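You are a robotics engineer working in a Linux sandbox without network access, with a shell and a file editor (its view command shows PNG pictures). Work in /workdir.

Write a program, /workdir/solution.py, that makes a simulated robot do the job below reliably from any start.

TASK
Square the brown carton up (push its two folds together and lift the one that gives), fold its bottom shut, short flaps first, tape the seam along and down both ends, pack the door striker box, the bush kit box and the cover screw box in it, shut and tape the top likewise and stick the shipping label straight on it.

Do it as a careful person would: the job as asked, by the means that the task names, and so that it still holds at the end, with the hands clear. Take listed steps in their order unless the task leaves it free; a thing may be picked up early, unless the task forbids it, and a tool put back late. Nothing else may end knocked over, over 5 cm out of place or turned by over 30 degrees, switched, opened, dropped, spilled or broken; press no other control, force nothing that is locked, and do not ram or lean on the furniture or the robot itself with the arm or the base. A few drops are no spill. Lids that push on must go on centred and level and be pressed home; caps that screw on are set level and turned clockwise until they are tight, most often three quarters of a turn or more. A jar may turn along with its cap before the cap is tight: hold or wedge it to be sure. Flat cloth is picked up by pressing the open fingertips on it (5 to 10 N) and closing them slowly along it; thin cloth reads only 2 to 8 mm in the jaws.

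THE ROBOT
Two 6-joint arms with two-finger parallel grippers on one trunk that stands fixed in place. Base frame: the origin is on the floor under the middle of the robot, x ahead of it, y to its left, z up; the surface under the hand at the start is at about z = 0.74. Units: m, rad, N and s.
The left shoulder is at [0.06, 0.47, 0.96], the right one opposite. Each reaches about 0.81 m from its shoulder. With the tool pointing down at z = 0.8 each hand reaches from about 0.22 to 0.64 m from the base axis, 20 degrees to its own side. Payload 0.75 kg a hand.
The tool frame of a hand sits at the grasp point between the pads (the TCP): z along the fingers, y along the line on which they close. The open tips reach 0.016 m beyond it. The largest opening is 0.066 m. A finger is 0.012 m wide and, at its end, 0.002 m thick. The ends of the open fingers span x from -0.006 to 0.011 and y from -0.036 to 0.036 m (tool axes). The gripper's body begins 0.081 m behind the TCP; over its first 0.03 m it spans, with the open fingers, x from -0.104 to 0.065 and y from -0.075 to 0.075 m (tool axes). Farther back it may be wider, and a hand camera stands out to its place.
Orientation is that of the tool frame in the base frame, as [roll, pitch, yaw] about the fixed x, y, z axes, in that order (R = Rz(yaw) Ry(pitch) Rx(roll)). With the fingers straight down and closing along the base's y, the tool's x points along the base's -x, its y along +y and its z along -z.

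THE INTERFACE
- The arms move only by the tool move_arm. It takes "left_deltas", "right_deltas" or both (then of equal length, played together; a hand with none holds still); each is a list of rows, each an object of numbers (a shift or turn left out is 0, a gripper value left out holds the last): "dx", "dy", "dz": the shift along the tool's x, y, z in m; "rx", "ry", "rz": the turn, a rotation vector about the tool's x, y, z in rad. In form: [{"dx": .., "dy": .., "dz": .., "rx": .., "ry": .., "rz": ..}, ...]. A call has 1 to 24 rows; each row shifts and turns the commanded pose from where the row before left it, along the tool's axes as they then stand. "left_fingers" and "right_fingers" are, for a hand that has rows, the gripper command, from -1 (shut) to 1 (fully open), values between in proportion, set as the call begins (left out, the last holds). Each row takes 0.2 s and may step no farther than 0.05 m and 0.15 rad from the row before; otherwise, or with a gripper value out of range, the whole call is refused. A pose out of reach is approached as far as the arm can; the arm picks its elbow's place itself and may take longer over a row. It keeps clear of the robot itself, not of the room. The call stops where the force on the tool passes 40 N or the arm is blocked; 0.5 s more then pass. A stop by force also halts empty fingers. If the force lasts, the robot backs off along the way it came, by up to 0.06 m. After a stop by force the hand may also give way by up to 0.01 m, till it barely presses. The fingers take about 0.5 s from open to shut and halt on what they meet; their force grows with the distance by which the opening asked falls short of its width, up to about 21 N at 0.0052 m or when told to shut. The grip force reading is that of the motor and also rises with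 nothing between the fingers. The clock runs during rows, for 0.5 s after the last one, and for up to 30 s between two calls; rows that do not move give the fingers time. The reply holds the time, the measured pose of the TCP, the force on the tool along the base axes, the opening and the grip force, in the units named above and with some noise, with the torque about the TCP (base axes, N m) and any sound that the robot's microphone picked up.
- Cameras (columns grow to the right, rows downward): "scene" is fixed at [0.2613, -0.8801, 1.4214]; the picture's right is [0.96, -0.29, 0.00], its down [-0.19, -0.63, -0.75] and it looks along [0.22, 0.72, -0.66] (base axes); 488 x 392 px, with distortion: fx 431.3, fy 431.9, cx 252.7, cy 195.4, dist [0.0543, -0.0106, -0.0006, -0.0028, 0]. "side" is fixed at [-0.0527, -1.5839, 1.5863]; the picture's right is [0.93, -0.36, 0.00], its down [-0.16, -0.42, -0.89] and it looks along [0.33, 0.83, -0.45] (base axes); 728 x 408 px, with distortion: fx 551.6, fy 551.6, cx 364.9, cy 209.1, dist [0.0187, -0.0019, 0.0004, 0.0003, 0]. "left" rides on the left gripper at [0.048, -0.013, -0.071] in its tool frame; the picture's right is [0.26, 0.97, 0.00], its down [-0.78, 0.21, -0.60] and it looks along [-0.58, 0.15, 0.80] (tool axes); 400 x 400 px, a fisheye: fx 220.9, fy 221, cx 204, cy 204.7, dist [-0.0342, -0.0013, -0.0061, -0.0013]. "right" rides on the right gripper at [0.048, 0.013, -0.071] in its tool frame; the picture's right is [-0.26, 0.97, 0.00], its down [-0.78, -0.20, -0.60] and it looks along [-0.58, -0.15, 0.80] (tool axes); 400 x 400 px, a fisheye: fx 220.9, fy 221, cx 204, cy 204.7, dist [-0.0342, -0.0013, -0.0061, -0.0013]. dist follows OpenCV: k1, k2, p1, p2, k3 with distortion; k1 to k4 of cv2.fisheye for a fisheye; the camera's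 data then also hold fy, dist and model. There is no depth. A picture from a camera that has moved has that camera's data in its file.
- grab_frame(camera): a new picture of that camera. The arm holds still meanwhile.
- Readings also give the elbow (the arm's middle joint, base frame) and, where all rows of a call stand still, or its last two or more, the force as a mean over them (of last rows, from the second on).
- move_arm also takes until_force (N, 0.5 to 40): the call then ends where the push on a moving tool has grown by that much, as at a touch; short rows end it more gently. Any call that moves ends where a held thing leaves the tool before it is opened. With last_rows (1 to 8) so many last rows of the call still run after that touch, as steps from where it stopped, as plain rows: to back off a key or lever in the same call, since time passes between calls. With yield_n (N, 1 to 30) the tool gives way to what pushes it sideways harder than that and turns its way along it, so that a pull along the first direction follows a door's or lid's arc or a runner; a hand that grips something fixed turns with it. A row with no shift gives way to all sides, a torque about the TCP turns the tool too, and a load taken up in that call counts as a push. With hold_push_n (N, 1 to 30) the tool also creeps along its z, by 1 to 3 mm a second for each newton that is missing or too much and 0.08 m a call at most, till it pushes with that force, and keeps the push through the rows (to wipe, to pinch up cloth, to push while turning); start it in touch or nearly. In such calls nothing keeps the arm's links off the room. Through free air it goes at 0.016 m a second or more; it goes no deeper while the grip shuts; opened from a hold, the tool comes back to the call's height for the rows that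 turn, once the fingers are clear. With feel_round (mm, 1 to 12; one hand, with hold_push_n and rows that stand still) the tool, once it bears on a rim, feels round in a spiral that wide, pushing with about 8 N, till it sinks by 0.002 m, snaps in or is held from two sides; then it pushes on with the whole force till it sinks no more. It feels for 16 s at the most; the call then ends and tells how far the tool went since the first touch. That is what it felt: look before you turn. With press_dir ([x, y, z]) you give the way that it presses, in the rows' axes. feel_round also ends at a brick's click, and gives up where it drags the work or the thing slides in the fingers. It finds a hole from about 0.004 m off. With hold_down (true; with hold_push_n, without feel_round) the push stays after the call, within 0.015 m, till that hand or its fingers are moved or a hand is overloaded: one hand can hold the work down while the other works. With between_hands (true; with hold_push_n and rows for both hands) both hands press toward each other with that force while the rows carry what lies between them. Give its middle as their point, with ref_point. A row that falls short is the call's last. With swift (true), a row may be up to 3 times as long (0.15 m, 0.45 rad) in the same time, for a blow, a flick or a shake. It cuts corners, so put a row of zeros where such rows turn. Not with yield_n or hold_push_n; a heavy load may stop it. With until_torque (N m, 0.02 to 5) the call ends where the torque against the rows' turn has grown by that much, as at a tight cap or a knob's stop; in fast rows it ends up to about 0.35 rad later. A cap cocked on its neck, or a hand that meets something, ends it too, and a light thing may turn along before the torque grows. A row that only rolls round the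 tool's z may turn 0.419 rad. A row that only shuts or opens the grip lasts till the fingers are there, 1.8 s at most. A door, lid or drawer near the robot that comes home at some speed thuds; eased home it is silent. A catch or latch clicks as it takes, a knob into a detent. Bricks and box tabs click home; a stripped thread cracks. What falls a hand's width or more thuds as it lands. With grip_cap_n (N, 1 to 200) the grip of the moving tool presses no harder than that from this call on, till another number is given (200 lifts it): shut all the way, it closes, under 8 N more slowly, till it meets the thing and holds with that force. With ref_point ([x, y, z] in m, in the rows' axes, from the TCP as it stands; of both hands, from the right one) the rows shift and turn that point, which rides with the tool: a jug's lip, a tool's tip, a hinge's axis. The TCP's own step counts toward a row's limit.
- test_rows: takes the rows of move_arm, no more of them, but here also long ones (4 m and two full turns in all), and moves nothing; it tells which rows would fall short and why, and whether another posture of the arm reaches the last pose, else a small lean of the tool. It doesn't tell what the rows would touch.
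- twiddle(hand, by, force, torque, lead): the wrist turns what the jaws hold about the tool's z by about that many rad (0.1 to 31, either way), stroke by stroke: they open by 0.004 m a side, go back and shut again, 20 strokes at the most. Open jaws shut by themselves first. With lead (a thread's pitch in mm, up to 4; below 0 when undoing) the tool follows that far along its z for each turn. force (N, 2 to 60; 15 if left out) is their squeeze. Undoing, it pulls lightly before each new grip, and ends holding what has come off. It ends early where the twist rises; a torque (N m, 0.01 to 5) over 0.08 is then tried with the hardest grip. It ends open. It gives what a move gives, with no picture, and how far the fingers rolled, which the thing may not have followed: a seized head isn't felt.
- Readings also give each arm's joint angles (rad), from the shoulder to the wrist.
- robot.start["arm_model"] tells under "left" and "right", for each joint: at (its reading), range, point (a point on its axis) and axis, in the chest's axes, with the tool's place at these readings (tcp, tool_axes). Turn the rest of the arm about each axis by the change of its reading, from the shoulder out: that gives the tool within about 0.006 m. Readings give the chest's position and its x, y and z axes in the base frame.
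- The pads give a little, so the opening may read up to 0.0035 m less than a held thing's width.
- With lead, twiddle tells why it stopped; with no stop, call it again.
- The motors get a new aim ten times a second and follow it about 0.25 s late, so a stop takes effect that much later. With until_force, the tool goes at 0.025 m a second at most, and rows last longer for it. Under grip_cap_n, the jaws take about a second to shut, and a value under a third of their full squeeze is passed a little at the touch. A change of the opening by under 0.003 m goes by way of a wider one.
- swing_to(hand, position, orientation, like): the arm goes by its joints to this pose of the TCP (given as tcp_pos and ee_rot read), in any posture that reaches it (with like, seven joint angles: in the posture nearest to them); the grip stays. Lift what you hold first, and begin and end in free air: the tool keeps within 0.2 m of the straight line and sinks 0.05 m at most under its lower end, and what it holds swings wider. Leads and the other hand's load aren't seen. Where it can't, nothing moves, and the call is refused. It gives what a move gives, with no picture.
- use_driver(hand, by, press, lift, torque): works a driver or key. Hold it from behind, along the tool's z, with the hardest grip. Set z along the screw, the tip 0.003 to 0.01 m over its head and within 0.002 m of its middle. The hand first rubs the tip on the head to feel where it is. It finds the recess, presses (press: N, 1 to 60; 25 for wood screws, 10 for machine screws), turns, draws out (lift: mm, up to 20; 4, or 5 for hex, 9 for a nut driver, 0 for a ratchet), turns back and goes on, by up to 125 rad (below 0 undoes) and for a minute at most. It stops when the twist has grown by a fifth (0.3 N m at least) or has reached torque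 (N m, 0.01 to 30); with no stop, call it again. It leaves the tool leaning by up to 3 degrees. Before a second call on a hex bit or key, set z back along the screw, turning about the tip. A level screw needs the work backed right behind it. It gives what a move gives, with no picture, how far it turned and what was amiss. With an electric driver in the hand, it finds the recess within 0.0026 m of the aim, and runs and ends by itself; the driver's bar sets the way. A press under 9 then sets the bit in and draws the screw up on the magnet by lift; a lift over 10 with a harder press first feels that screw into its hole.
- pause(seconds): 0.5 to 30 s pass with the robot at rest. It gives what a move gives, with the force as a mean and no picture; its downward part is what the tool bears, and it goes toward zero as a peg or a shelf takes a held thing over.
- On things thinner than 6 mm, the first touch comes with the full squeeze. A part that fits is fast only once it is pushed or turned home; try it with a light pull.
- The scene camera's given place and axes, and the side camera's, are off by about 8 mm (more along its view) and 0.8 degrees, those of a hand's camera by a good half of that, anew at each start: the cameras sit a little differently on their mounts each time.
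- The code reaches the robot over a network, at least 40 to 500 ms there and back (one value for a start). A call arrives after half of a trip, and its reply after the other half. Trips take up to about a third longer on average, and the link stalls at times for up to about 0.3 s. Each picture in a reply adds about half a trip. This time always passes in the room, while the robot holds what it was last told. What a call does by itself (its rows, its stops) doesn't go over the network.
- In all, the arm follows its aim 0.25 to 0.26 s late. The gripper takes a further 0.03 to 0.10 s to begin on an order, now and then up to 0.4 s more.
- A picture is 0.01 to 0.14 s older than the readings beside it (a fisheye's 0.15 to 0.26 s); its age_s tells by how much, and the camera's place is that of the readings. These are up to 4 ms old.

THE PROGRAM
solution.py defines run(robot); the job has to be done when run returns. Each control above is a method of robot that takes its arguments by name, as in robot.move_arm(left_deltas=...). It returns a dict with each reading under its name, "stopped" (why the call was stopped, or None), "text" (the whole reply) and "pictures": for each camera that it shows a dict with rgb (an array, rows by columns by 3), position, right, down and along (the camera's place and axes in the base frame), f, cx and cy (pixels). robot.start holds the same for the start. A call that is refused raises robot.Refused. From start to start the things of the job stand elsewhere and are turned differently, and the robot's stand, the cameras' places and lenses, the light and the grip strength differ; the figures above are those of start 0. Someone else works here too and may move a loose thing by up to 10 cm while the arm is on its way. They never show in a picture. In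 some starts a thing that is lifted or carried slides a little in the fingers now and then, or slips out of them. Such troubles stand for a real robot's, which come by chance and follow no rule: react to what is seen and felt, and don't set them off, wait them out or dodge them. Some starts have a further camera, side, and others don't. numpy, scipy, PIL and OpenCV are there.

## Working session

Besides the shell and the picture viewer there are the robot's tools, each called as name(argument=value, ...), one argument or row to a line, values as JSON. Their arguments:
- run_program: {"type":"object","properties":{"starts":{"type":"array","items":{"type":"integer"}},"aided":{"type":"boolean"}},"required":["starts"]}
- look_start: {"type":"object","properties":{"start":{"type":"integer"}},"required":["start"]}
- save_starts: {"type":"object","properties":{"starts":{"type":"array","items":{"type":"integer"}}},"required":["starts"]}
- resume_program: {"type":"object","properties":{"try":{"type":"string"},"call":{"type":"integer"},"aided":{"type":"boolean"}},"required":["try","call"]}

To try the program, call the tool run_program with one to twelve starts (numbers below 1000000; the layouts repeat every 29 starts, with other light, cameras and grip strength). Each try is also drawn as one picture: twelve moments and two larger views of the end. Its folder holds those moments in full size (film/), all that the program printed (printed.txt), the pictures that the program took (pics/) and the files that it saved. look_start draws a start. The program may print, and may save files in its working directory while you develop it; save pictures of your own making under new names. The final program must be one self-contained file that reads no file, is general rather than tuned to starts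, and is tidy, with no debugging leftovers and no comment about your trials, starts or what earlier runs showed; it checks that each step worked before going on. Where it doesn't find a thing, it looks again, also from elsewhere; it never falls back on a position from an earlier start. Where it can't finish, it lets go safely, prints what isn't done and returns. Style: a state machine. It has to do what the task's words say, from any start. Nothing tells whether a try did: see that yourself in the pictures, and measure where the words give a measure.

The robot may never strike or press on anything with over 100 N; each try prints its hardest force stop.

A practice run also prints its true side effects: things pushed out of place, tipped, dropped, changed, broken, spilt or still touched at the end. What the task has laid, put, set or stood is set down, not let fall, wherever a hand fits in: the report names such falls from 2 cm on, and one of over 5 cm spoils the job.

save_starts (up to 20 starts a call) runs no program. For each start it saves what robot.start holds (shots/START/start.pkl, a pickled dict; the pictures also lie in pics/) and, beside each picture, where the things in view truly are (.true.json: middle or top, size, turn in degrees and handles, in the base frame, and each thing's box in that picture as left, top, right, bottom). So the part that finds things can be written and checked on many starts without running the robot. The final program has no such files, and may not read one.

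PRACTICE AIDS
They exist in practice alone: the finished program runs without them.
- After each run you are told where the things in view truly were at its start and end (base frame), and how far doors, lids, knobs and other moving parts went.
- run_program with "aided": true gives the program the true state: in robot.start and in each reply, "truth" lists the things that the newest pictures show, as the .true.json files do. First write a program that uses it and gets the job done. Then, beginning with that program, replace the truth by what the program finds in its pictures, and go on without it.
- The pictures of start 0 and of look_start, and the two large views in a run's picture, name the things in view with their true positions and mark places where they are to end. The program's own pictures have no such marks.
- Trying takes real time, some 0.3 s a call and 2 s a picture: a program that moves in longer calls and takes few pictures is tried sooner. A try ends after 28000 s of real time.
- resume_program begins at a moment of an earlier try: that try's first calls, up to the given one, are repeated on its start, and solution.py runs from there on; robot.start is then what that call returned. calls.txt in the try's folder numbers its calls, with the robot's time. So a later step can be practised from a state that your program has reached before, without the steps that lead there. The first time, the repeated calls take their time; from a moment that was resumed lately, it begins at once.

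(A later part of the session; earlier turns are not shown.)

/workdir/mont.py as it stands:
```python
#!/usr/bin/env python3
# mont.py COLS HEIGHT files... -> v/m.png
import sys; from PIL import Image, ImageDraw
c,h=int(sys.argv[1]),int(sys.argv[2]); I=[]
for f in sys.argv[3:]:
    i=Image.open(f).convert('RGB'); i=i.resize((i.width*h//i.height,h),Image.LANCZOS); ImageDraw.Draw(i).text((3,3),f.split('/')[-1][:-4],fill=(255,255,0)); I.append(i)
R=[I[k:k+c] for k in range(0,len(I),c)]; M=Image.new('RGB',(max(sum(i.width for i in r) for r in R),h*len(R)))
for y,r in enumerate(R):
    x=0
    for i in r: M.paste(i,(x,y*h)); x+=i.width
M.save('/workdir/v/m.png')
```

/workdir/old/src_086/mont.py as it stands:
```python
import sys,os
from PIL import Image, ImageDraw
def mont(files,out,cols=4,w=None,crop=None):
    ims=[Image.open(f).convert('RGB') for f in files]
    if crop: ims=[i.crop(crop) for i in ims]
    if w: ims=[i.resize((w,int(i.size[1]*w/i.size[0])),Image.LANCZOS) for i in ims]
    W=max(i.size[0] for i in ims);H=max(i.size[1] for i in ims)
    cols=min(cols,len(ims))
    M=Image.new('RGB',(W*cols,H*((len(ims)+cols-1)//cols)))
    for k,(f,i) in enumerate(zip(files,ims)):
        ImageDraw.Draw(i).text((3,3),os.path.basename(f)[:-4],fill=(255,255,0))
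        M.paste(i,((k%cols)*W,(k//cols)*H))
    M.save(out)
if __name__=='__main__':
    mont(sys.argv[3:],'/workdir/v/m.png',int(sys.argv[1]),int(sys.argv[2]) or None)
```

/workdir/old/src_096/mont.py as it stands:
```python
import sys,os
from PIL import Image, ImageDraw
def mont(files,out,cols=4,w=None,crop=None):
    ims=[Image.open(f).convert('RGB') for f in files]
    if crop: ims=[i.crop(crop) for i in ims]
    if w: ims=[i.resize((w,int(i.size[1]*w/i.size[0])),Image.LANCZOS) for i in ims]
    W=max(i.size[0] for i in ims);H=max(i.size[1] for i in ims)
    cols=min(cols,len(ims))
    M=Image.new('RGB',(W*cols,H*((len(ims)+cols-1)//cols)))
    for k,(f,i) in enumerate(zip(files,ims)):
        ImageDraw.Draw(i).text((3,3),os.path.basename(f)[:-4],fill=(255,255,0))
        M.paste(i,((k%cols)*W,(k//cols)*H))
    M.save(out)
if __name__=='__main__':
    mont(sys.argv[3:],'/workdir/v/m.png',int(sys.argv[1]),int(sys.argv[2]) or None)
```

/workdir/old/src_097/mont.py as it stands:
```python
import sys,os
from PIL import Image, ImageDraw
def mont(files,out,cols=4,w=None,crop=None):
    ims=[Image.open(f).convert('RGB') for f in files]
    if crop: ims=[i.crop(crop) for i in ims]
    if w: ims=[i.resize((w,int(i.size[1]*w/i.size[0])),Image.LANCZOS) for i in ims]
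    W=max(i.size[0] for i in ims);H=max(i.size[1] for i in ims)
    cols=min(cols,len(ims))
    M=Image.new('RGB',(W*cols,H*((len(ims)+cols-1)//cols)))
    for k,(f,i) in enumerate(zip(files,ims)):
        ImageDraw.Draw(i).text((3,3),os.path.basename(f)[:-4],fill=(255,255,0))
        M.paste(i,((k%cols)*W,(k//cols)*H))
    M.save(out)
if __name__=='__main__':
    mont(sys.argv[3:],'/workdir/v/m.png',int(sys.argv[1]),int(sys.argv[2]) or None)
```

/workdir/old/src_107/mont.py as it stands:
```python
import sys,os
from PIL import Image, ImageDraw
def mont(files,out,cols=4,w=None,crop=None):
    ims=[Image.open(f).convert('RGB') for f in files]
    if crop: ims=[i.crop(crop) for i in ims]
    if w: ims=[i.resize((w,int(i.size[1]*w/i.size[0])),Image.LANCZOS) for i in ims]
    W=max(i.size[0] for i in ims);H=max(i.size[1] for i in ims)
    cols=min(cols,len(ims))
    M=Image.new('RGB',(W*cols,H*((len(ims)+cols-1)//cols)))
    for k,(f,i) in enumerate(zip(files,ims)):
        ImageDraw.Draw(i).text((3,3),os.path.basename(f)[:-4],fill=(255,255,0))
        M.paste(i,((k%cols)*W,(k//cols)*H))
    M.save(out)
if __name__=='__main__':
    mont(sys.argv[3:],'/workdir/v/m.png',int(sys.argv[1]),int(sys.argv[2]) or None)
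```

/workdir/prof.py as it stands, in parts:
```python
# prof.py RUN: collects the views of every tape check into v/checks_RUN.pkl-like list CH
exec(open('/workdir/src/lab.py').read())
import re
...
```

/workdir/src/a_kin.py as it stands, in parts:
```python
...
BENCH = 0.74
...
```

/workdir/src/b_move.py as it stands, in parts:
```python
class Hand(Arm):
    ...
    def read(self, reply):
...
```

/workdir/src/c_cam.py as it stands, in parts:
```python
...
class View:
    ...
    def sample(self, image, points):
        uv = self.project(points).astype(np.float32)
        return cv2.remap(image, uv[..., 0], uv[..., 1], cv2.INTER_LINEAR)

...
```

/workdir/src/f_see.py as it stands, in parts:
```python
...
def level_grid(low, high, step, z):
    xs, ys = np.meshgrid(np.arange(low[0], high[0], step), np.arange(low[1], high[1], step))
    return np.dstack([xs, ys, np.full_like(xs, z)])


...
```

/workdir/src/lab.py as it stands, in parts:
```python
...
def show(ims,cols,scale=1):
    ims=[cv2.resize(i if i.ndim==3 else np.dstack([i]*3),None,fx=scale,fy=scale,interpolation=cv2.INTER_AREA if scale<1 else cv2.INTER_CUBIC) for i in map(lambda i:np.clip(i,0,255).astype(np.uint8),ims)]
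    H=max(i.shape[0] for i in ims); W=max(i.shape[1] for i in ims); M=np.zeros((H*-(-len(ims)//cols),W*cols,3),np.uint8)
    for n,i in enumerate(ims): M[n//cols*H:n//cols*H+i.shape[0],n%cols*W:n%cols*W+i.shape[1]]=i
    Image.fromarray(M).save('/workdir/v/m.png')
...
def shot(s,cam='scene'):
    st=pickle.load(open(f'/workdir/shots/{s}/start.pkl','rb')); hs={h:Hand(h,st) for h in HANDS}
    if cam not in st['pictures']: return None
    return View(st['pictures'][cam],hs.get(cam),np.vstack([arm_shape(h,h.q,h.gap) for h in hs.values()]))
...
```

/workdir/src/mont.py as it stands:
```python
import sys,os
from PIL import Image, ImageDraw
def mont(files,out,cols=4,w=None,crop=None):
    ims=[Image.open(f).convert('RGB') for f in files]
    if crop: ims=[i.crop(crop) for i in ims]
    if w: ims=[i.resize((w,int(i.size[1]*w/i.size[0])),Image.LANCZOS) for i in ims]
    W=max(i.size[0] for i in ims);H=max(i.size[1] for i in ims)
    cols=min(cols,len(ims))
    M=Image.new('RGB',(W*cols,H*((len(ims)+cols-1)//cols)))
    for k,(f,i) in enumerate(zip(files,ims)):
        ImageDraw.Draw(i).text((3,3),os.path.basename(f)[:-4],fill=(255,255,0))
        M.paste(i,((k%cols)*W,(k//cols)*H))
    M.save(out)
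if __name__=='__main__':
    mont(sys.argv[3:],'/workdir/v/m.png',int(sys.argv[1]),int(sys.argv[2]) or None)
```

```bash
cd /workdir && export OMP_NUM_THREADS=1 OPENBLAS_NUM_THREADS=1 && python3 - <<'E'
exec(open('src/lab.py').read())
ims=[]
for s in range(29):
    v=shot(s); g=level_grid((0.1,-0.95),(0.5,0.7),0.004,BENCH)
    im=v.sample(v.rgb,g).copy()
    for x in (0.2,0.3): im[::6,int((x-0.1)/0.004)]=(255,255,0)
    for y in (0,0.4): im[int((y+0.95)/0.004),::4]=(255,0,255)
    cv2.putText(im,str(s),(2,14),0,0.5,(0,255,0))
    ims.append(im)
show(ims,15)
E
```

```text
(no output)
```

View /workdir/v/m.png

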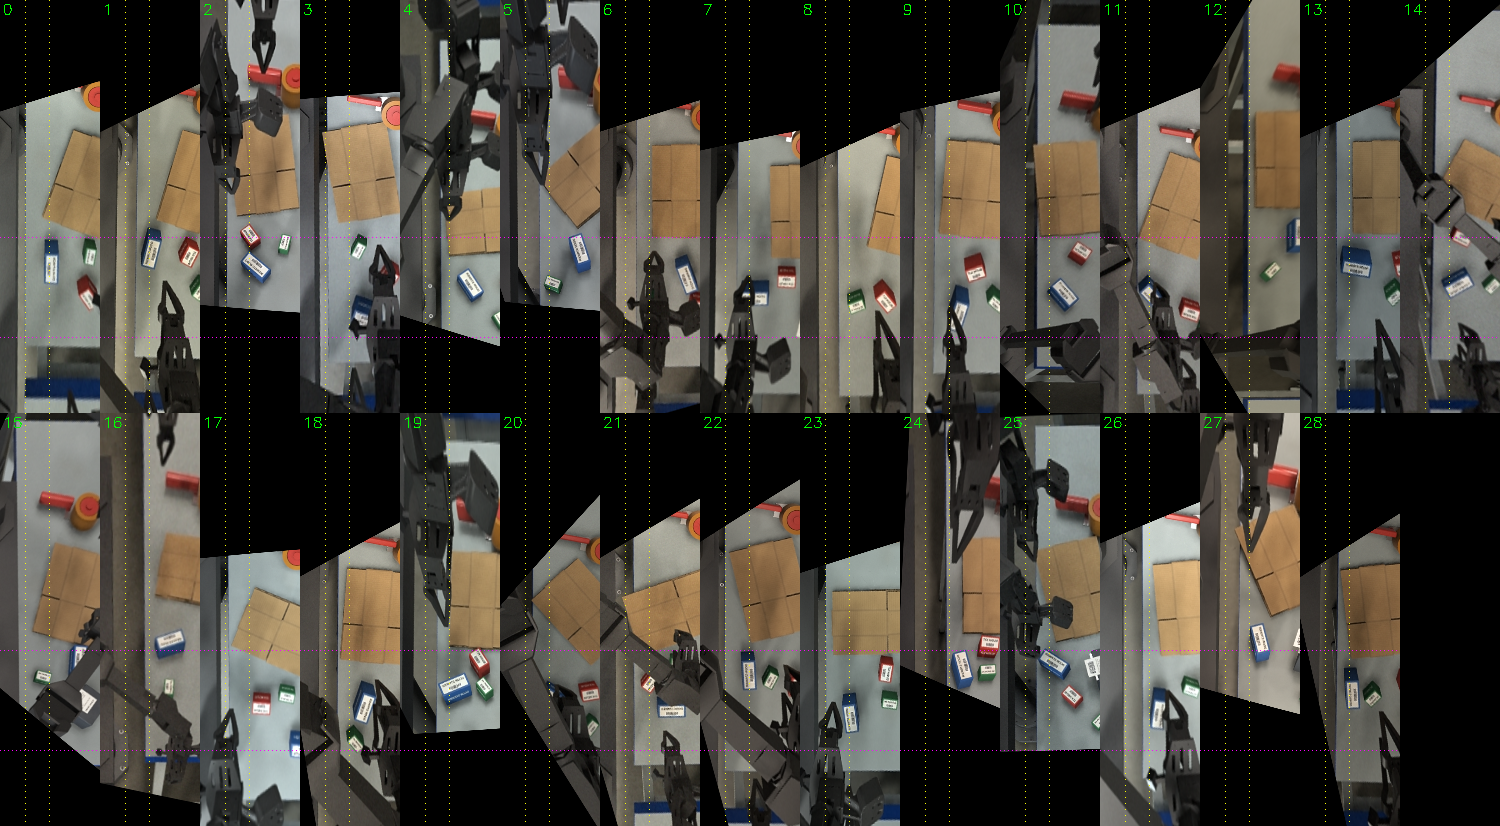

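```bash
cd /workdir && export OMP_NUM_THREADS=1 OPENBLAS_NUM_THREADS=1; cd runs/114_start196/pics && ls *.png | tail -n 45 | tr '\n' ' '; cd /workdir; sed -n 340,520p src/i_job.py; sed -n 792,916p src/i_job.py
```

```text
440_left.png 443_left.png 446_right.png 447_scene.png 452_left.png 467_left.png 471_left.png 474_right.png 475_scene.png 490_left.png 493_right.png 494_scene.png 507_left.png 510_right.png 511_scene.png 544_right.png 545_scene.png 548_right.png 549_scene.png 556_scene.png 559_right.png 562_right.png 563_scene.png 566_right.png 567_scene.png 574_scene.png 577_right.png 580_right.png 581_scene.png 584_right.png 585_scene.png 592_scene.png 595_right.png 598_right.png 599_scene.png 602_right.png 603_scene.png 610_scene.png 613_right.png 616_right.png 617_scene.png 620_right.png 621_scene.png 628_scene.png 631_right.png     def held_opening(self):
        """How far the carton is open, in degrees, from the distance between the fingers in its two folds."""
        half = norm(self.left.at(TIP) - self.right.at(TIP)) / 2 - 0.0015
        return np.arccos(np.clip((half ** 2 - HALF_LONG ** 2 - HALF_WIDE ** 2) / (2 * HALF_LONG * HALF_WIDE), -1, 1)) / DEG

    def push_folds(self, place, offset):
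        """Pushes the two folds together and lifts the one that gives.
        It gives only where the fingers bear level with the creases, so they first feel for the bench."""
        def holds(*args, **more):
            return {hand: lying_hold(hand, place, *args, **more) + Z * lift[hand] for hand in self.both}

        lift = {hand: BENCH + 0.001 - lying_hold(hand, place, 2)(TIP)[2] for hand in self.both}
        self.go({hand: [pose + Z * 0.006, pose.pushing(-5 * Z)] for hand, pose in holds(2, out=0.012).items()}, 0.06)
        lift = {hand: hand.at(TIP)[2] - BENCH + more for hand, more in zip(self.both, (-0.001, offset - 0.002))}
        levels = {hand: pose(TIP)[2] for hand, pose in holds(2).items()}
        for _ in range(5):
            overlap = 2 * FLAT_HALF[0] - norm(self.left.at(TIP) - self.right.at(TIP))
            if overlap > 0.004:
                self.go({hand: pose + Z * 0.008 for hand, pose in holds(2, out=0.012 + overlap).items()}, 0.05)
            self.go(holds(2, out=0.008 + max(overlap, 0)), 0.05)
            self.go(holds(2, 3), 0.03)
            miss = {hand: hand.at(TIP)[2] - level for hand, level in levels.items()}
            print('   miss', *('%.1f' % (m * 1e3) for m in miss.values()), '%.1f' % (2e3 * FLAT_HALF[0] - 1e3 * norm(self.left.at(TIP) - self.right.at(TIP))))  # DEV
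            if self.held_opening() > 25:        # a finger has passed over its fold
                levels = {hand: level - 0.001 for hand, level in levels.items()}
                miss = {hand: max(miss[hand], 0) + 0.001 for hand in self.both}
            elif abs(miss[self.right]) < 0.0007 and abs(miss[self.left]) < 0.001:
                break
            lift = {hand: lift[hand] - 0.8 * miss[hand] for hand in self.both}
        self.go({hand: [holds(2, force)[hand] for force in (8, 14, 19)] for hand in self.both})
        for opening, force in SQUARING:
            self.go(holds(opening, force), 0.05)
            print('%.0f' % self.held_opening(), end=' \n'[opening == 72])  # DEV
            if self.held_opening() > max(opening, 25) + 16:
                raise Trouble('the fingers have slipped off the folds')
            if opening == 30 and self.held_opening() < 22:
                self.go({hand: [holds(2, 12)[hand], holds(2, 3)[hand], holds(2, out=0.012)[hand]] for hand in self.both}, 0.05)
                raise Trouble('the carton stays flat')

    def square_up(self):
        place = self.places[FLAT_CARTON]
        with self.supposing({FLAT_CARTON: []}):
            self.enter(self.each(self.squaring, place), ['bench'], {hand: 0 for hand in self.both})
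        if not self.measure(FLAT_CARTON, [self.picture(camera) for camera in (LEFT, RIGHT, 'scene')]):
            self.sight(FLAT_CARTON)
        if self.places[FLAT_CARTON].apart(place)[0] > 0.008:
            return self.make_room
        place = self.places[FLAT_CARTON]
        self.push_folds(place, (0.0005, 0.002, -0.001, 0.0012)[self.setbacks['square_up'] % 4])
        self.note(FLAT_CARTON, None)
        self.go(self.each(standing_up, place, self.standing_place), 0.08)
        self.middle, self.opening = BOTTOM_UP, np.pi / 2
        self.note(CARTON, self.standing_place)
        return self.break_creases

    def break_creases(self):
        """Bends the walls on past square, so far that they spring back to it."""
        place, asked = self.standing_place, 90
        while self.held_opening() < 124 and asked < 155:
            asked += min(15, 128 - self.held_opening())
            self.go(self.each(standing_hold, place, asked, 3), 0.04)
        self.wait(3)
        self.go({hand: [standing_hold(hand, place, a) for a in (120, 105, 90)] + [standing_hold(hand, place, 90, out=0.035)]
                 for hand in self.both}, 0.04)
        self.go({hand: hand.aim + Z * 0.04 for hand in self.both}, grips={hand: OPEN for hand in self.both})
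        return self.set_at_station

    def set_at_station(self):
        self.bring_to_station((0, 0, 0, 0), 0.012, 4)
        self.achieve('square the carton up')
        return self.fold_short_flaps

    def bring_to_station(self, flaps, far, turned):
        for _ in range(7):
            place = self.sight_carton(flaps)
            if place.near(STATION, far, turned):
                return
            if self.can_shift(place, STATION):
                self.shift_carton(STATION)
            else:
                self.spin_carton(wrap(STATION.yaw / 2 - place.yaw))
        raise Trouble('the carton does not come to stand where it can be taped')

    @property
    def squeeze(self):
        return 10 if self.packed else 6

    def can_shift(self, start, end):
        with self.supposing({CARTON: []}):
            paths = self.each(shifting, start, end, self.middle, 0).items()
            return abs(start.yaw) < 45 * DEG and all(self.entry(hand, path, least=-0.006)[1] < 15 for hand, path in paths)

    def shift_carton(self, end):
        self.clamp_along(self.each(shifting, self.places[CARTON], end, self.middle, self.squeeze), end)

    def spin_carton(self, wanted):
        """Makes as much of a turn as the hands can, with shut fingers on whichever two walls let them go farthest."""
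        def cost(spot):
            return norm(spot - STATION.p) - 10 * min(self.room.distance(np.array([[*spot, 0.145]]), ['bench', CARTON]), 0)

        place, strokes = self.places[CARTON], []
        for quarter, reach in zip(turns(0, 360, 90), (OUTER_LONG, HALF_WIDE + CARD) * 2):
            start = place @ Pose(R=rz(quarter))
            if -28 * DEG < start.yaw < 80 * DEG:
                turn = np.clip(start.yaw + wanted, -25 * DEG, 78 * DEG) - start.yaw
                strokes.append((abs(wanted - turn), turn, start, reach))
        _, turn, start, reach = min(strokes, key=first)
        spot = min((STATION.p - vec(x, y, 0) for x in (0, 0.015) for y in (0, 0.02, 0.04, 0.06)), key=cost)
        paths = self.each(shifting, start, Pose(spot, rz(turn) @ start.R), self.middle, self.squeeze, reach, 55, 0.5)
        self.clamp_along(paths, Pose(spot, rz(turn) @ place.R), (0, 0))

    def clamp_along(self, paths, end, gaps=(OPEN, OPEN)):
        self.grip(dict(zip(self.both, gaps)))
        with self.supposing({CARTON: []}):
            goals = self.entries(paths)
        self.travel(goals)
        self.go({hand: path[1] for hand, path in paths.items()})
        self.settle(*self.both)
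        self.go({hand: path[2:-5] for hand, path in paths.items()}, 0.055)
        self.move({hand: path[-5:-3] for hand, path in paths.items()}, 0.04)       # a stop means that the carton is down
        self.move({hand: path[-3:] for hand, path in paths.items()}, 0.055)
        self.note(CARTON, end)

    # ------------------------------------------------------------ folding shut

    def fold_short_flaps(self):
        """Both at once, and far down, so that they stay nearly level."""
        top = self.top
        paths = {hand: [short_flap(hand, top, 0, 0.035)] + [short_flap(hand, top, a) for a in (*range(0, 121, 15), 133)]
                 for hand in self.both}
        self.grip({hand: 0 for hand in self.both})
        with self.supposing({CARTON: []}):
            goals = self.entries(paths)
        self.travel(goals)
        self.go({hand: path[1:] for hand, path in paths.items()}, 0.07)
        self.wait(10)
        self.snap()  # DEV
        self.go({hand: path[-2:4:-1] + [path[5] + Z * 0.07 - top.R @ Y * hand.sign * 0.08] for hand, path in paths.items()}, 0.08)
        self.grip({hand: OPEN for hand in self.both})
        self.sight_carton((0, 82, 0, 82))
        return self.fold_long_flaps

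    def fold_long_flaps(self):
        top, left, right = self.top, self.left, self.right
        self.grip({left: 0.04, right: OPEN})
        with self.supposing({CARTON: []}):
            goals = self.entries({right: [wedge(top, 0.12), wedge(top, 0)], left: pinching(left, top)})
        self.travel(goals)
        self.go({left: pinching(left, top)[1:3], right: [wedge(top, 0.06), wedge(top, 0.025)]}, 0.1)
        self.settle(left, right)
        self.take_flap(left)
        self.snap()  # DEV
        self.go({right: wedge(top, -0.018)}, 0.05)
        self.go({left: [pinch(left, top, a).pushing(-3 * Z) for a in (15, 30, 45, 55)]}, 0.08)
        self.snap()  # DEV
        self.go({right: wedge(top, 0.12)}, 0.1, {right: 0.04})
        self.go({left: [pinch(left, top, a).pushing(-3 * Z) for a in (70, 80)]}, 0.08)
        with self.supposing({CARTON: []}):
            goals = self.entries({right: pinching(right, top)})
        self.travel(goals)
        self.go({right: pinching(right, top)[1:3]}, 0.1)
        self.settle(right)
        self.take_flap(right)
        angles = (15, 30, 45, 60, 70, 80)
        self.go({right: [pinch(right, top, a).pushing(-Z) for a in angles],
                 left: [pinch(left, top, 80).pushing(-3 * Z * (1 - a / 80)) for a in angles]}, 0.08)
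        self.wait(4)
        self.snap()  # DEV
        self.go({left: [pinch(left, top, a) for a in (68, 55)]}, 0.1)
        self.grip({left: 0.02})
        self.go({left: [pinch(left, top, 48, 0.05), pinch(left, top, 48, 0.06) + Z * 0.05]}, 0.1)
        self.flaps = vec(45, 85, 80, 85) * DEG
        self.note(CARTON, self.places[CARTON])
        self.enter({left: [seam_hold(top, 35, 0.03) + Z * 0.03, seam_hold(top, 90), side_hold(top)]}, [CARTON], {left: OPEN})
        self.go({left: seam_hold(top, 35, 0.03)})
        self.go({left: [seam_hold(top, a, 0, force) for a, force in ((45, 0), (60, 3), (75, 5), (80, 5))]}, 0.05)
        self.snap()  # DEV
        self.grip({right: 0.008})
        self.go({right: pinch(right, top, 78, 0.06)}, 0.1)
        self.go({left: seam_hold(top, 90, 0, 15), right: pinch(right, top, 78, 0.1) + Z * 0.05}, 0.06)
        return self.take_gun
    def turn_over(self):
        """One hand is open and one shut, so that the carton is borne at three points and cannot swing round."""
        end = self.packing_place
        self.clamp_along(self.each(turning_over, self.places[CARTON], end, self.turning_height(end)), end, (OPEN, 0.003))
        self.middle, self.opening = UPRIGHT, np.pi - self.opening
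        return self.pack

    def lies_inside(self, name):
        """Whether the left hand's camera sees the colour of a box on the carton's floor."""
        carton = self.places[CARTON]
        floor = carton(level_grid((-0.07, -0.105), (0.07, 0.105), 0.002, 0.035))
        looks = (self.look(self.left, carton.p, 0.33, slope, [CARTON]) for slope in (88, 75))
        for view in chain([self.picture(LEFT)], looks):
            print('   inside', view.sample(colour_mask(view, BOXES[name][0]), floor).sum())  # DEV
            if view.sample(colour_mask(view, BOXES[name][0]), floor).sum() > 40:
                return True
        return False

    def pack(self):
        left, carton = self.left, self.sight_carton((0, 0, 0, 0))
        if not carton.near(self.packing_place, 0.035, 15):
            self.shift_carton(self.packing_place)
            return self.pack
        self.travel({self.right: self.rest[self.right]})
        waiting = [name for name in BOXES if name not in self.packed]
        cost, name = min(((max(self.best_grip(left, name, self.places[name], packing_grips)[0], 2.5), name) for name in waiting), key=first)
        if cost > 6:
            if not self.park(waiting, Block(carton, (0.2, 0.29, 0.1)).footprint()):
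                raise Trouble(f'the {name} cannot be taken from where it is')
            return self.pack
        grip = self.pick(left, name, packing_grips)
        down = slot(carton, self.sizes[name], grip, SLOTS[name])
        with self.supposing({CARTON: []}):
            goals = self.entries({left: [down + Z * 0.2, down]}, ['bench'])
        self.travel(goals)
        self.settle(left)
        self.go({left: down + Z * 0.04}, 0.08)
        self.move({left: down}, 0.03)
        self.release(left, min(OPEN, self.sizes[name][1] + 0.012))
        self.go({left: [down + Z * 0.03, down + Z * 0.2]}, 0.08)
        if not self.lies_inside(name):
            raise Trouble(f'the {name} is not in the carton')
        self.packed.append(name)
        self.achieve(f'pack the {name}')
        return self.set_at_station if len(self.packed) == len(BOXES) else self.pack

    # ------------------------------------------------------------ labelling

    def label_plan(self, place):
        """The best way to label a carton that stands at a place: (cost, grip, the left hand's way to peel the label)."""
        top, plans = place + Z * 2 * UPRIGHT, []
        with self.supposing({CARTON: bulk(CARTON, place, self.height)}):
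            for skew, roll in product((-30, -45, -60, -72), (90, -90)):
                grip = label_grip(skew, roll)
                cost = self.cost({self.left: laying(top, grip)}, [CARTON], 0) + abs(skew + 45) / 30
                for tilt in (20, 30, 40):
                    path = peeling(self.places['label'], grip, tilt)
                    plans.append((cost + self.cost({self.left: path}, ['label'], 0.03) + tilt / 10 - 2, grip, path))
        return min(plans, key=first)

    def make_room_for_label(self):
        now = self.places[CARTON]
        if self.label_plan(now)[0] > 4:
            others = [STATION + vec(x, y, 0) for x, y in ((-0.03, -0.03), (-0.04, -0.08), (-0.02, -0.13), (0.04, -0.08))]
            place = min([now] + [p for p in others if self.room.space(bulk(CARTON, p)[0], [CARTON]) > 0.04],
                        key=lambda p: self.label_plan(p)[0] + 30 * p.apart(now)[0])
            if place is not now:
                self.shift_carton(place)
                self.sight_carton(SHUT)
        return self.take_label

    def take_label(self):
        left = self.left
        self.sight('label')
        _, self.label_grip, path = self.label_plan(self.places[CARTON])
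        self.enter({left: path}, ['label'], {left: 0.03})
        self.go({left: path[1]})
        self.settle(left)
        self.go({left: path[2]}, 0.04)
        self.grip({left: 0})
        self.go({left: path[3:]}, 0.04)
        left.carry(balls(self.label_grip.inv, np.c_[np.vstack(drooping_label_faces(Pose(), 0.02)), np.zeros(16)]))
        return self.lay_label

    def lay_label(self):
        """Measures how the label hangs in the fingers, lays it on the carton and hands it over to the right hand."""
        left, right, top = self.left, self.right, self.top
        self.enter({left: laying(top, self.label_grip), right: watching(top)}, [CARTON], {right: OPEN})
        view, held = self.picture(RIGHT), left.at @ self.label_grip.inv

        def slip(v):
            return put(LABEL_END, LABEL_END + v[:3], rz(v[3]))

        fit = Fit([view], 'white', lambda v: drooping_label_faces(held @ slip(v) @ Pose(R=rx(v[4])), v[5]),
                  (0, 0, 0, 0, 0, 0.018), (0.008, 0.008, 0.002, 0.15, 0.05, 0.008))
        print('   label', fit.share, fit.counts, fit.values.round(4))  # DEV
        if fit.share < 0.5:
            raise Trouble('the label is not in the fingers')
        path = laying(top, slip(fit.values * (1, 1, 0, 1, 0, 0)).inv @ self.label_grip)
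        self.go({left: path[1]}, 0.05)
        self.settle(left)
        self.go({left: path[2]}, 0.03)
        self.go({right: pat(top, 0.04, 0.03)}, grips={right: 0.036})
        self.go({right: [pat(top, 0.04, 0, 5), pat(top, 0.04, 0.012), pat(top, 0.02, 0.012), pat(top, 0.02, 0, 5)]}, 0.05)
        self.release(left, 0.008)
        self.go({left: path[3]}, 0.03)
        self.go({left: path[4]})
        return self.press_label

    def press_label(self):
        top = self.top
        for x in np.linspace(0.045, -0.045, 10):
            self.go({self.right: [self.right.aim.pushing() + Z * 0.01, pat(top, x, 0.01), pat(top, x, 0, 6), pat(top, x, 0, 6)]}, 0.06)
        self.go({self.right: [pat(top, -0.045, 0.03), watching(top)[0]]}, grips={self.right: OPEN})
        view = self.picture(RIGHT)
        self.sight_carton(SHUT)
        seat = label_seat(self.top) - Z * FEEDER[2]
        fit, place = fit_place([view], 'white', label_faces, seat)
        print('   stuck', fit.share, place.apart(seat), self.robot.T.get('shipping label'))  # DEV
        if fit.share < 0.6 or place.apart(seat)[1] > 6 * DEG:
            raise Trouble('the label does not lie flat and straight')
        self.stand_back()
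        self.achieve('stick the label on')
        return None
```

```bash
cd /workdir && cat src/h_poses.py
```

```text
# ---------------------------------------------------------------- where the hands go

STATION = on_bench(0.375, -0.09, 30 * DEG)      # where both arms reach all of the seam
CLEARING = on_bench(0.42, -0.52, 45 * DEG)      # where there is room to turn a fallen gun
OUTER_LONG, MID_WIDE, FLOOR = HALF_LONG + CARD, HALF_WIDE + CARD / 2, 2 * CARD
SQUARING = ((2, 22), (6, 22), (10, 20), (15, 18), (22, 15), (30, 12), (45, 8), (60, 5), (72, 4))    # degrees, N
GUN_GRIP = Pose((-0.047, -0.018, 0.002), aim(180, 90))
# The roller's heights on the end walls and the gun's tilts: as level as there is room for, or it twists in the fingers.
NEAR_LEG = {BOTTOM_UP: ((-0.046, 64), (-0.037, 66), (-0.003, 75)), UPRIGHT: ((-0.046, 54), (-0.037, 60), (-0.003, 75))}
FAR_LEG = {BOTTOM_UP: ((-0.007, -84), (-0.026, -84), (-0.046, -83)), UPRIGHT: ((-0.007, -77), (-0.025, -71), (-0.045, -64))}
ON_WALL, HOLDING = OUTER_LONG + 0.0115, 18      # the roller's place at the ends; the left hand's force meanwhile
FINGERTIPS = np.array([(0.0025 + x * (0.0085 + 0.29 * h), y * (0.002 + 0.46 * h), TIP[2] - h)
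                       for h in np.linspace(0, 0.03, 31) for x in np.linspace(-1, 1, 17) for y in (-1, 1)])
LOW_AIMS = ((85, 0), (85, 90), (85, -90), (65, 90), (65, -90), (60, 0), (50, 90), (50, -90), (40, 0))     # dip, roll
FLAT_HALF = vec(HALF_LONG + HALF_WIDE, LONG_HINGE + FLAP, 0)
OVERBENT = (0.165, 0.3, 0.1)                    # the room that the carton needs while its creases are broken


def own_end(hand, frame):
    """A carton's frame, turned so that y points to this hand's end."""
    return frame @ Pose(R=rz(0 if hand.side == LEFT else np.pi))


def end_corner(dip):
    """The edge of the fingertips that leads when the hand dips."""
    return TIP + X * (-0.006 if dip > 0 else 0.011)


def nudging(point, inward, R):
    """Shut fingers against a low edge, just above its foot at `point`; None if they would ride up on it."""
    skin = FINGERTIPS @ R.T
    height, lead = skin[:, 2] - skin[:, 2].min(), skin @ inward
    if lead[height < 0.008].max() - lead[height < 0.001].max() > 0.0065:
        return None
    side = np.cross(Z, inward)
    return Pose(point - inward * lead[height < 0.005].max() - side * (side @ R @ TIP) + Z * (0.0015 - skin[:, 2].min()), R)


def edge_push(hand, places, spot, inward, dip, roll, force):
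    """Fingers that come down beside a spot on the edge of a thing and go along with it through some places."""
    turned = [(place(spot), place.R @ inward) for place in places]
    poses = [nudging(point, way, aim(hand.heading(point), dip, roll)) for point, way in turned]
    if None in poses:
        return None
    before, after = poses[0] - turned[0][1] * 0.01, poses[-1] - turned[-1][1] * 0.008
    pushing = (pose.pushing((way - 0.4 * Z) * force) for pose, (_, way) in zip(poses, turned))
    return [before + Z * 0.05, before, poses[0], *pushing, poses[-1], after, after + Z * 0.07]


def top_drag(hand, start, end, dip, roll):
    """Fingers that press on a point of a thing's top and draw it along."""
    down, drawn = (put(end_corner(dip), point, aim(hand.heading(start), dip, roll)) for point in (start, end))
    return [down + Z * 0.05, down, down.pushing(-8 * Z), drawn.pushing(3 * unit(end - start) - 8 * Z), drawn, drawn + Z * 0.07]


def fold_hold(hand, frame, opening, slant, force=0.0, out=0.0):
    """Shut fingers in the crease of one fold; `slant` is their angle to the long walls, in degrees."""
    corner = Y * HALF_LONG + vec(np.sin(opening * DEG), np.cos(opening * DEG), 0) * HALF_WIDE
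    outward = unit(corner) * hand.sign
    R = axes(vec(-np.sin(slant * DEG), -hand.sign * np.cos(slant * DEG), 0), x=Z)
    pose = frame @ put(TIP + X * 0.0025, corner * hand.sign + outward * (0.002 + out), R)
    return pose.pushing(-force * frame.R @ outward)


def lying_hold(hand, place, opening, force=0.0, out=0.0):
    """The right hand's fold rises as the carton opens; the left hand's stays on the bench, and so do its fingers."""
    slant, down = (54 - 0.1 * opening, 0.25 * force) if hand.side == LEFT else (68 - 0.55 * opening, 0)
    pose = fold_hold(hand, lying_frame(place, opening * DEG), opening, slant, force, out)
    return pose.pushing(pose.push - down * Z)


def standing_hold(hand, place, opening, force=0.0, out=0.0):
    """The carton stands bottom up; the line between the held folds keeps its direction as it opens."""
    def slope(a):
        return np.arctan2(HALF_WIDE * np.sin(a * DEG), HALF_LONG + HALF_WIDE * np.cos(a * DEG))

    turn = slope(90) - slope(opening)
    frame = place @ Pose(Z * BOTTOM_UP, rz(turn) @ rx(np.pi))
    return fold_hold(hand, frame, opening, (15 if hand.side == LEFT else 0) - hand.sign * turn / DEG, force, out)


def standing_up(hand, flat, place):
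    opening, force = SQUARING[-1]
    first = lying_frame(flat, opening * DEG)
    over, last = Pose(place(0, 0, 0.22), first.R), place @ Pose(Z * 0.2, rx(np.pi))
    lying, slant = lying_hold(hand, flat, opening, force), 20 if hand.side == LEFT else 10
    return [lying + Z * 0.1] + [fold_hold(hand, over.toward(last, s), 85, slant, force) for s in np.linspace(0, 1, 7)] \
        + [standing_hold(hand, place, 90, force)]


def clamp(hand, frame, force, dip, out=0.0):
    """Open fingers against a short wall; the frame is in the carton's middle."""
    s, edge = -hand.sign, end_corner(dip)
    pose = frame @ put(edge, (0, s * (OUTER_LONG + out), -edge[0]), aim(-90 * s, dip))
    return pose.pushing(-s * force * frame.R @ Y)


def clamped_way(hand, stages):
    """Comes down, clamps the carton, takes it through stages of (frame, force, dip) and leaves it."""
    (start, _, dip), (end, _, last_dip) = stages[0], stages[-1]
    return [clamp(hand, start, 0, dip, 0.05) + Z * 0.04, clamp(hand, start, 0, dip, 0.02), clamp(hand, start, 0, dip),
            *(clamp(hand, *stage) for stage in stages), clamp(hand, end, 0, last_dip),
            clamp(hand, end, 0, last_dip, 0.025), clamp(hand, end, 0, last_dip, 0.06) + Z * 0.05]


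def turning_over(hand, start, end, height):
    low, high = BOTTOM_UP - 0.012, UPRIGHT + 0.012
    turning = [(end @ Pose(Z * height, ry(-a * DEG)), 9, np.interp(a, (0, 150, 180), (25, -25, -45))) for a in range(0, 181, 15)]
    setting = [(end @ Pose(Z * (high + z), ry(np.pi)), force, -48) for z, force in ((0.012, 8), (0.002, 6))]
    return clamped_way(hand, [(start + Z * low, 9, 25), (start + Z * (low + 0.02), 9, 25), *turning, *setting])


def shifting(hand, start, end, middle, force, reach=OUTER_LONG, dip=30, share=1.0):
    """Fingers on a wall, `reach` from the carton's axis, take the carton along just clear of the bench.
    The hand makes a share of the carton's turn."""
    side, places = -hand.sign * Y, (start.toward(end, s) + Z * (middle + 0.018) for s in np.linspace(0, 1, round(4 / share) + 1))
    frames = [put(side * OUTER_LONG, place(side * reach), rz(place.yaw * share)) for place in places]
    return clamped_way(hand, [(frame, force, dip) for frame in (frames[0] - Z * 0.008, *frames, frames[-1] - Z * 0.008)])


def short_flap(hand, top, angle, off=0.0):
    """Shut fingers on the outside of the short flap at this hand's end."""
    hinge = Pose((0, HALF_LONG, -0.005), rx(angle * DEG))
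    dip = np.interp(angle, (0, 90, 135), (25, 48, 62))
    return own_end(hand, top) @ put(TIP, hinge(0, 0.007 + off, 0.06), aim(-90, dip, -45 * hand.sign))


def pinch(hand, top, angle, out=0.0):
    """Fingers on the end of a long flap: the far one for the left hand, the near one for the right."""
    hinge = own_end(hand, top) @ Pose((MID_WIDE, 0, -0.002), ry(-angle * DEG))
    return hinge @ put(TIP, (0, 0.085 + out, 0.058), aim(-90, 1 + 4 * hand.sign))


def pinching(hand, top):
    return [pinch(hand, top, 0, 0.07) + Z * 0.02, pinch(hand, top, 0, 0.045), *(pinch(hand, top, a) for a in (0, 40, 80))]


def wedge(top, z):
    """Open fingers between the edges of the short flaps, to keep them down."""
    return top @ put(TIP, (-0.028, 0, z), aim(180, 96))


def seam_hold(top, angle, off=0.0, force=0.0):
    """One open finger of the left hand on the far flap; when that is shut, the other is on the near flap."""
    hinge = Pose((MID_WIDE, 0.07, -0.002), ry(-angle * DEG))
    pose = top @ put(TIP + Y * 0.034, hinge(0.002 + 0.005 * angle / 90 + off, 0, 0.044), aim(-90, 56))
    return pose.pushing(-force * top.R @ hinge.R @ X)


def side_hold(top):
    return top @ put(TIP, (0.055, 0.03, 0.001), aim(-150, 45))


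def gun_on_seam(top, y, z, tilt):
    """The gun with its roller over the seam; `tilt` leans its nose from straight down toward +y."""
    return top @ put(ROLLER, (0, y, z), rx(tilt * DEG) @ axes(-X, x=-Z))


def facing_end(hand, top):
    """From here a hand's camera sees the end wall between the open fingers."""
    return [own_end(hand, top) @ put(TIP, (0, OUTER_LONG + 0.07, 0.01), aim(-90, 55))]


def tipped(lying, angle):
    """The gun on its way from lying on its side to standing on its roll."""
    R = lying.R @ ry(angle * DEG / 4) @ rx(-angle * DEG)
    rim = HUB - Z * 0.024 + 0.053 * unit(vec(np.sin(angle * DEG / 4), np.sin(angle * DEG) + 1e-6, 0))
    gun = put(rim, lying(rim), R)
    feet = np.array([rim, (-0.04, 0.022, -GUN_HEIGHT), (0.05, 0.04, -GUN_HEIGHT), (0.15, -0.05, -GUN_HEIGHT)])
    return gun + Z * (BENCH - gun(feet)[:, 2].min())


def on_handle(rest, *grips):
    return [Pose(rest(along, GUN_GRIP.p[1], 0), aim(0, dip - np.arcsin(rest.R[2, 0]) / DEG, roll))
            for along, dip in grips for roll in (0, 180)]


def clearing_ways(place, rest):
    """Ways to slide a fallen gun to the clearing and to lean it, if it stands on edge, till it will lie hub up."""
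    arrived, side = Pose(CLEARING.p, place.R), rest.R[1, 2]
    places = [arrived.toward(CLEARING, s) for s in np.linspace(0, 1, 5)]
    places += [CLEARING @ put(-Y * side * 0.027, -Y * side * 0.027, rx(side * a)) for a in turns(15, 46, 15)]
    return [[place @ Pose(grip.p, rx(lean * DEG) @ grip.R), *(p @ grip for p in places)] for lean in (0, -15, 15, -30, 30)
            for grip in on_handle(rest, (-0.062, 72), (-0.062, 60), (-0.075, 90), (-0.09, 105), (-0.07, 45))]


def flipping_ways(place):
    """Ways to lift a gun that lies hub down by its tail, so that it swings into line with the fingers, and to roll it over."""
    up, grips = place.R @ vec(0.12, 0, 0.3), (place @ grip for grip in on_handle(HUB_DOWN, (-0.12, 50)))
    return [[grip, *(grip @ Pose(R=rz(s * a)) + up for a in turns(0, 181, 90)), grip @ Pose(R=rz(np.pi)) + Z * 0.006]
            for grip in grips for s in (1, -1)]


def box_grip(size, way, dip, shift, skew=0):
    return Pose(R=rz(way * DEG)) @ put(TIP, (shift, 0, size[2] - 0.015), aim(skew, dip))


def aligned(grip):
    """A box turns square to the jaws as they shut on it."""
    return put(TIP, grip(TIP), rz(np.arctan(grip.R[0, 1] / grip.R[1, 1])) @ grip.R)


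def packing_grips(size):
    """Grips with which the hand and its cameras fit between the upright flaps."""
    return [box_grip(size, way, 65, max(size[0] / 2 - 0.028, 0.005)) for way in (0, 180)]


def fetching_grips(size):
    end = size[0] / 2 - 0.018
    return [box_grip(size, way, dip, shift, skew) for way in (0, 180) for skew in (0, -15, 15)
            for dip, shift in ((80, 0), (80, -0.018), (80, 0.018), (60, 0), (60, -0.018), (45, -end), (30, -end))]


def slot(carton, size, grip, y):
    """Where the hand lets a box go: as low as the flaps' rim lets its housing come. At the ends it leans inward."""
    tilt, forward = np.sign(y) * 19 * DEG, Pose(R=rz(0 if grip.R[0, 2] > 0 else np.pi)) @ grip
    lift = FLOOR + size[1] / 2 * abs(np.sin(tilt)) + 0.001
    pose = carton @ Pose((0.034 - forward(TIP)[0], y, lift), rx(tilt)) @ forward
    housing = pose([(-0.111, side, -0.093) for side in (-0.021, 0.021)])[:, 2].min()
    return pose + Z * max(0, BENCH + UPRIGHT + BOTTOM_UP - housing)


def label_grip(skew, roll):
    """Fingers on a corner of the label's free end, one above the other."""
    return put(TIP + X * 0.0025, LABEL_END + Y * 0.016, aim(skew, 0, roll))


def raised(label, tilt, lift=0.0, ahead=0.0):
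    """The frame of a label whose free end is bent up and lifted."""
    return label @ put(LABEL_END, LABEL_END + (ahead, 0, lift), ry(tilt * DEG))


def peeling(feeder, grip, tilt):
    label = feeder + Z * FEEDER[2]
    pose, back = raised(label, tilt) @ grip, -(label @ grip).R[:, 2]
    return [pose + back * 0.05 + Z * 0.04, pose + back * 0.035, pose,
            *(raised(label, tilt + 5, *lift) @ grip for lift in ((0.03, 0.005), (0.06, 0.02), (0.11, 0.01)))]


def label_seat(top):
    """Where the label belongs: on the middle of the far top flap, along the carton."""
    return top @ Pose(X * 0.038, rz(-np.pi / 2))


def laying(top, grip):
    low = raised(label_seat(top), 12, 0.016) @ grip
    return [low + Z * 0.06, low + Z * 0.025, low, low @ Pose(-Z * 0.045), low @ Pose(-Z * 0.07) + Z * 0.08]


def pat(top, x, z=0.0, force=0.0):
    return (label_seat(top) @ put(end_corner(60), (x, 0, z), aim(180, 60))).pushing(-force * Z)


def watching(top):
    """The right hand's way from where it sees the label to where it presses it."""
    return [label_seat(top) @ put(LENS[RIGHT].p, (0.15, 0, 0.2), aim(180, 58)), pat(top, 0.04, 0.03), pat(top, -0.045)]
```

```bash
cd /workdir/runs/114_start196/pics && ../../../mont.py 3 380 507_left.png 510_right.png 511_scene.png 544_right.png 545_scene.png 562_right.png
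```

```text
(no output)
```

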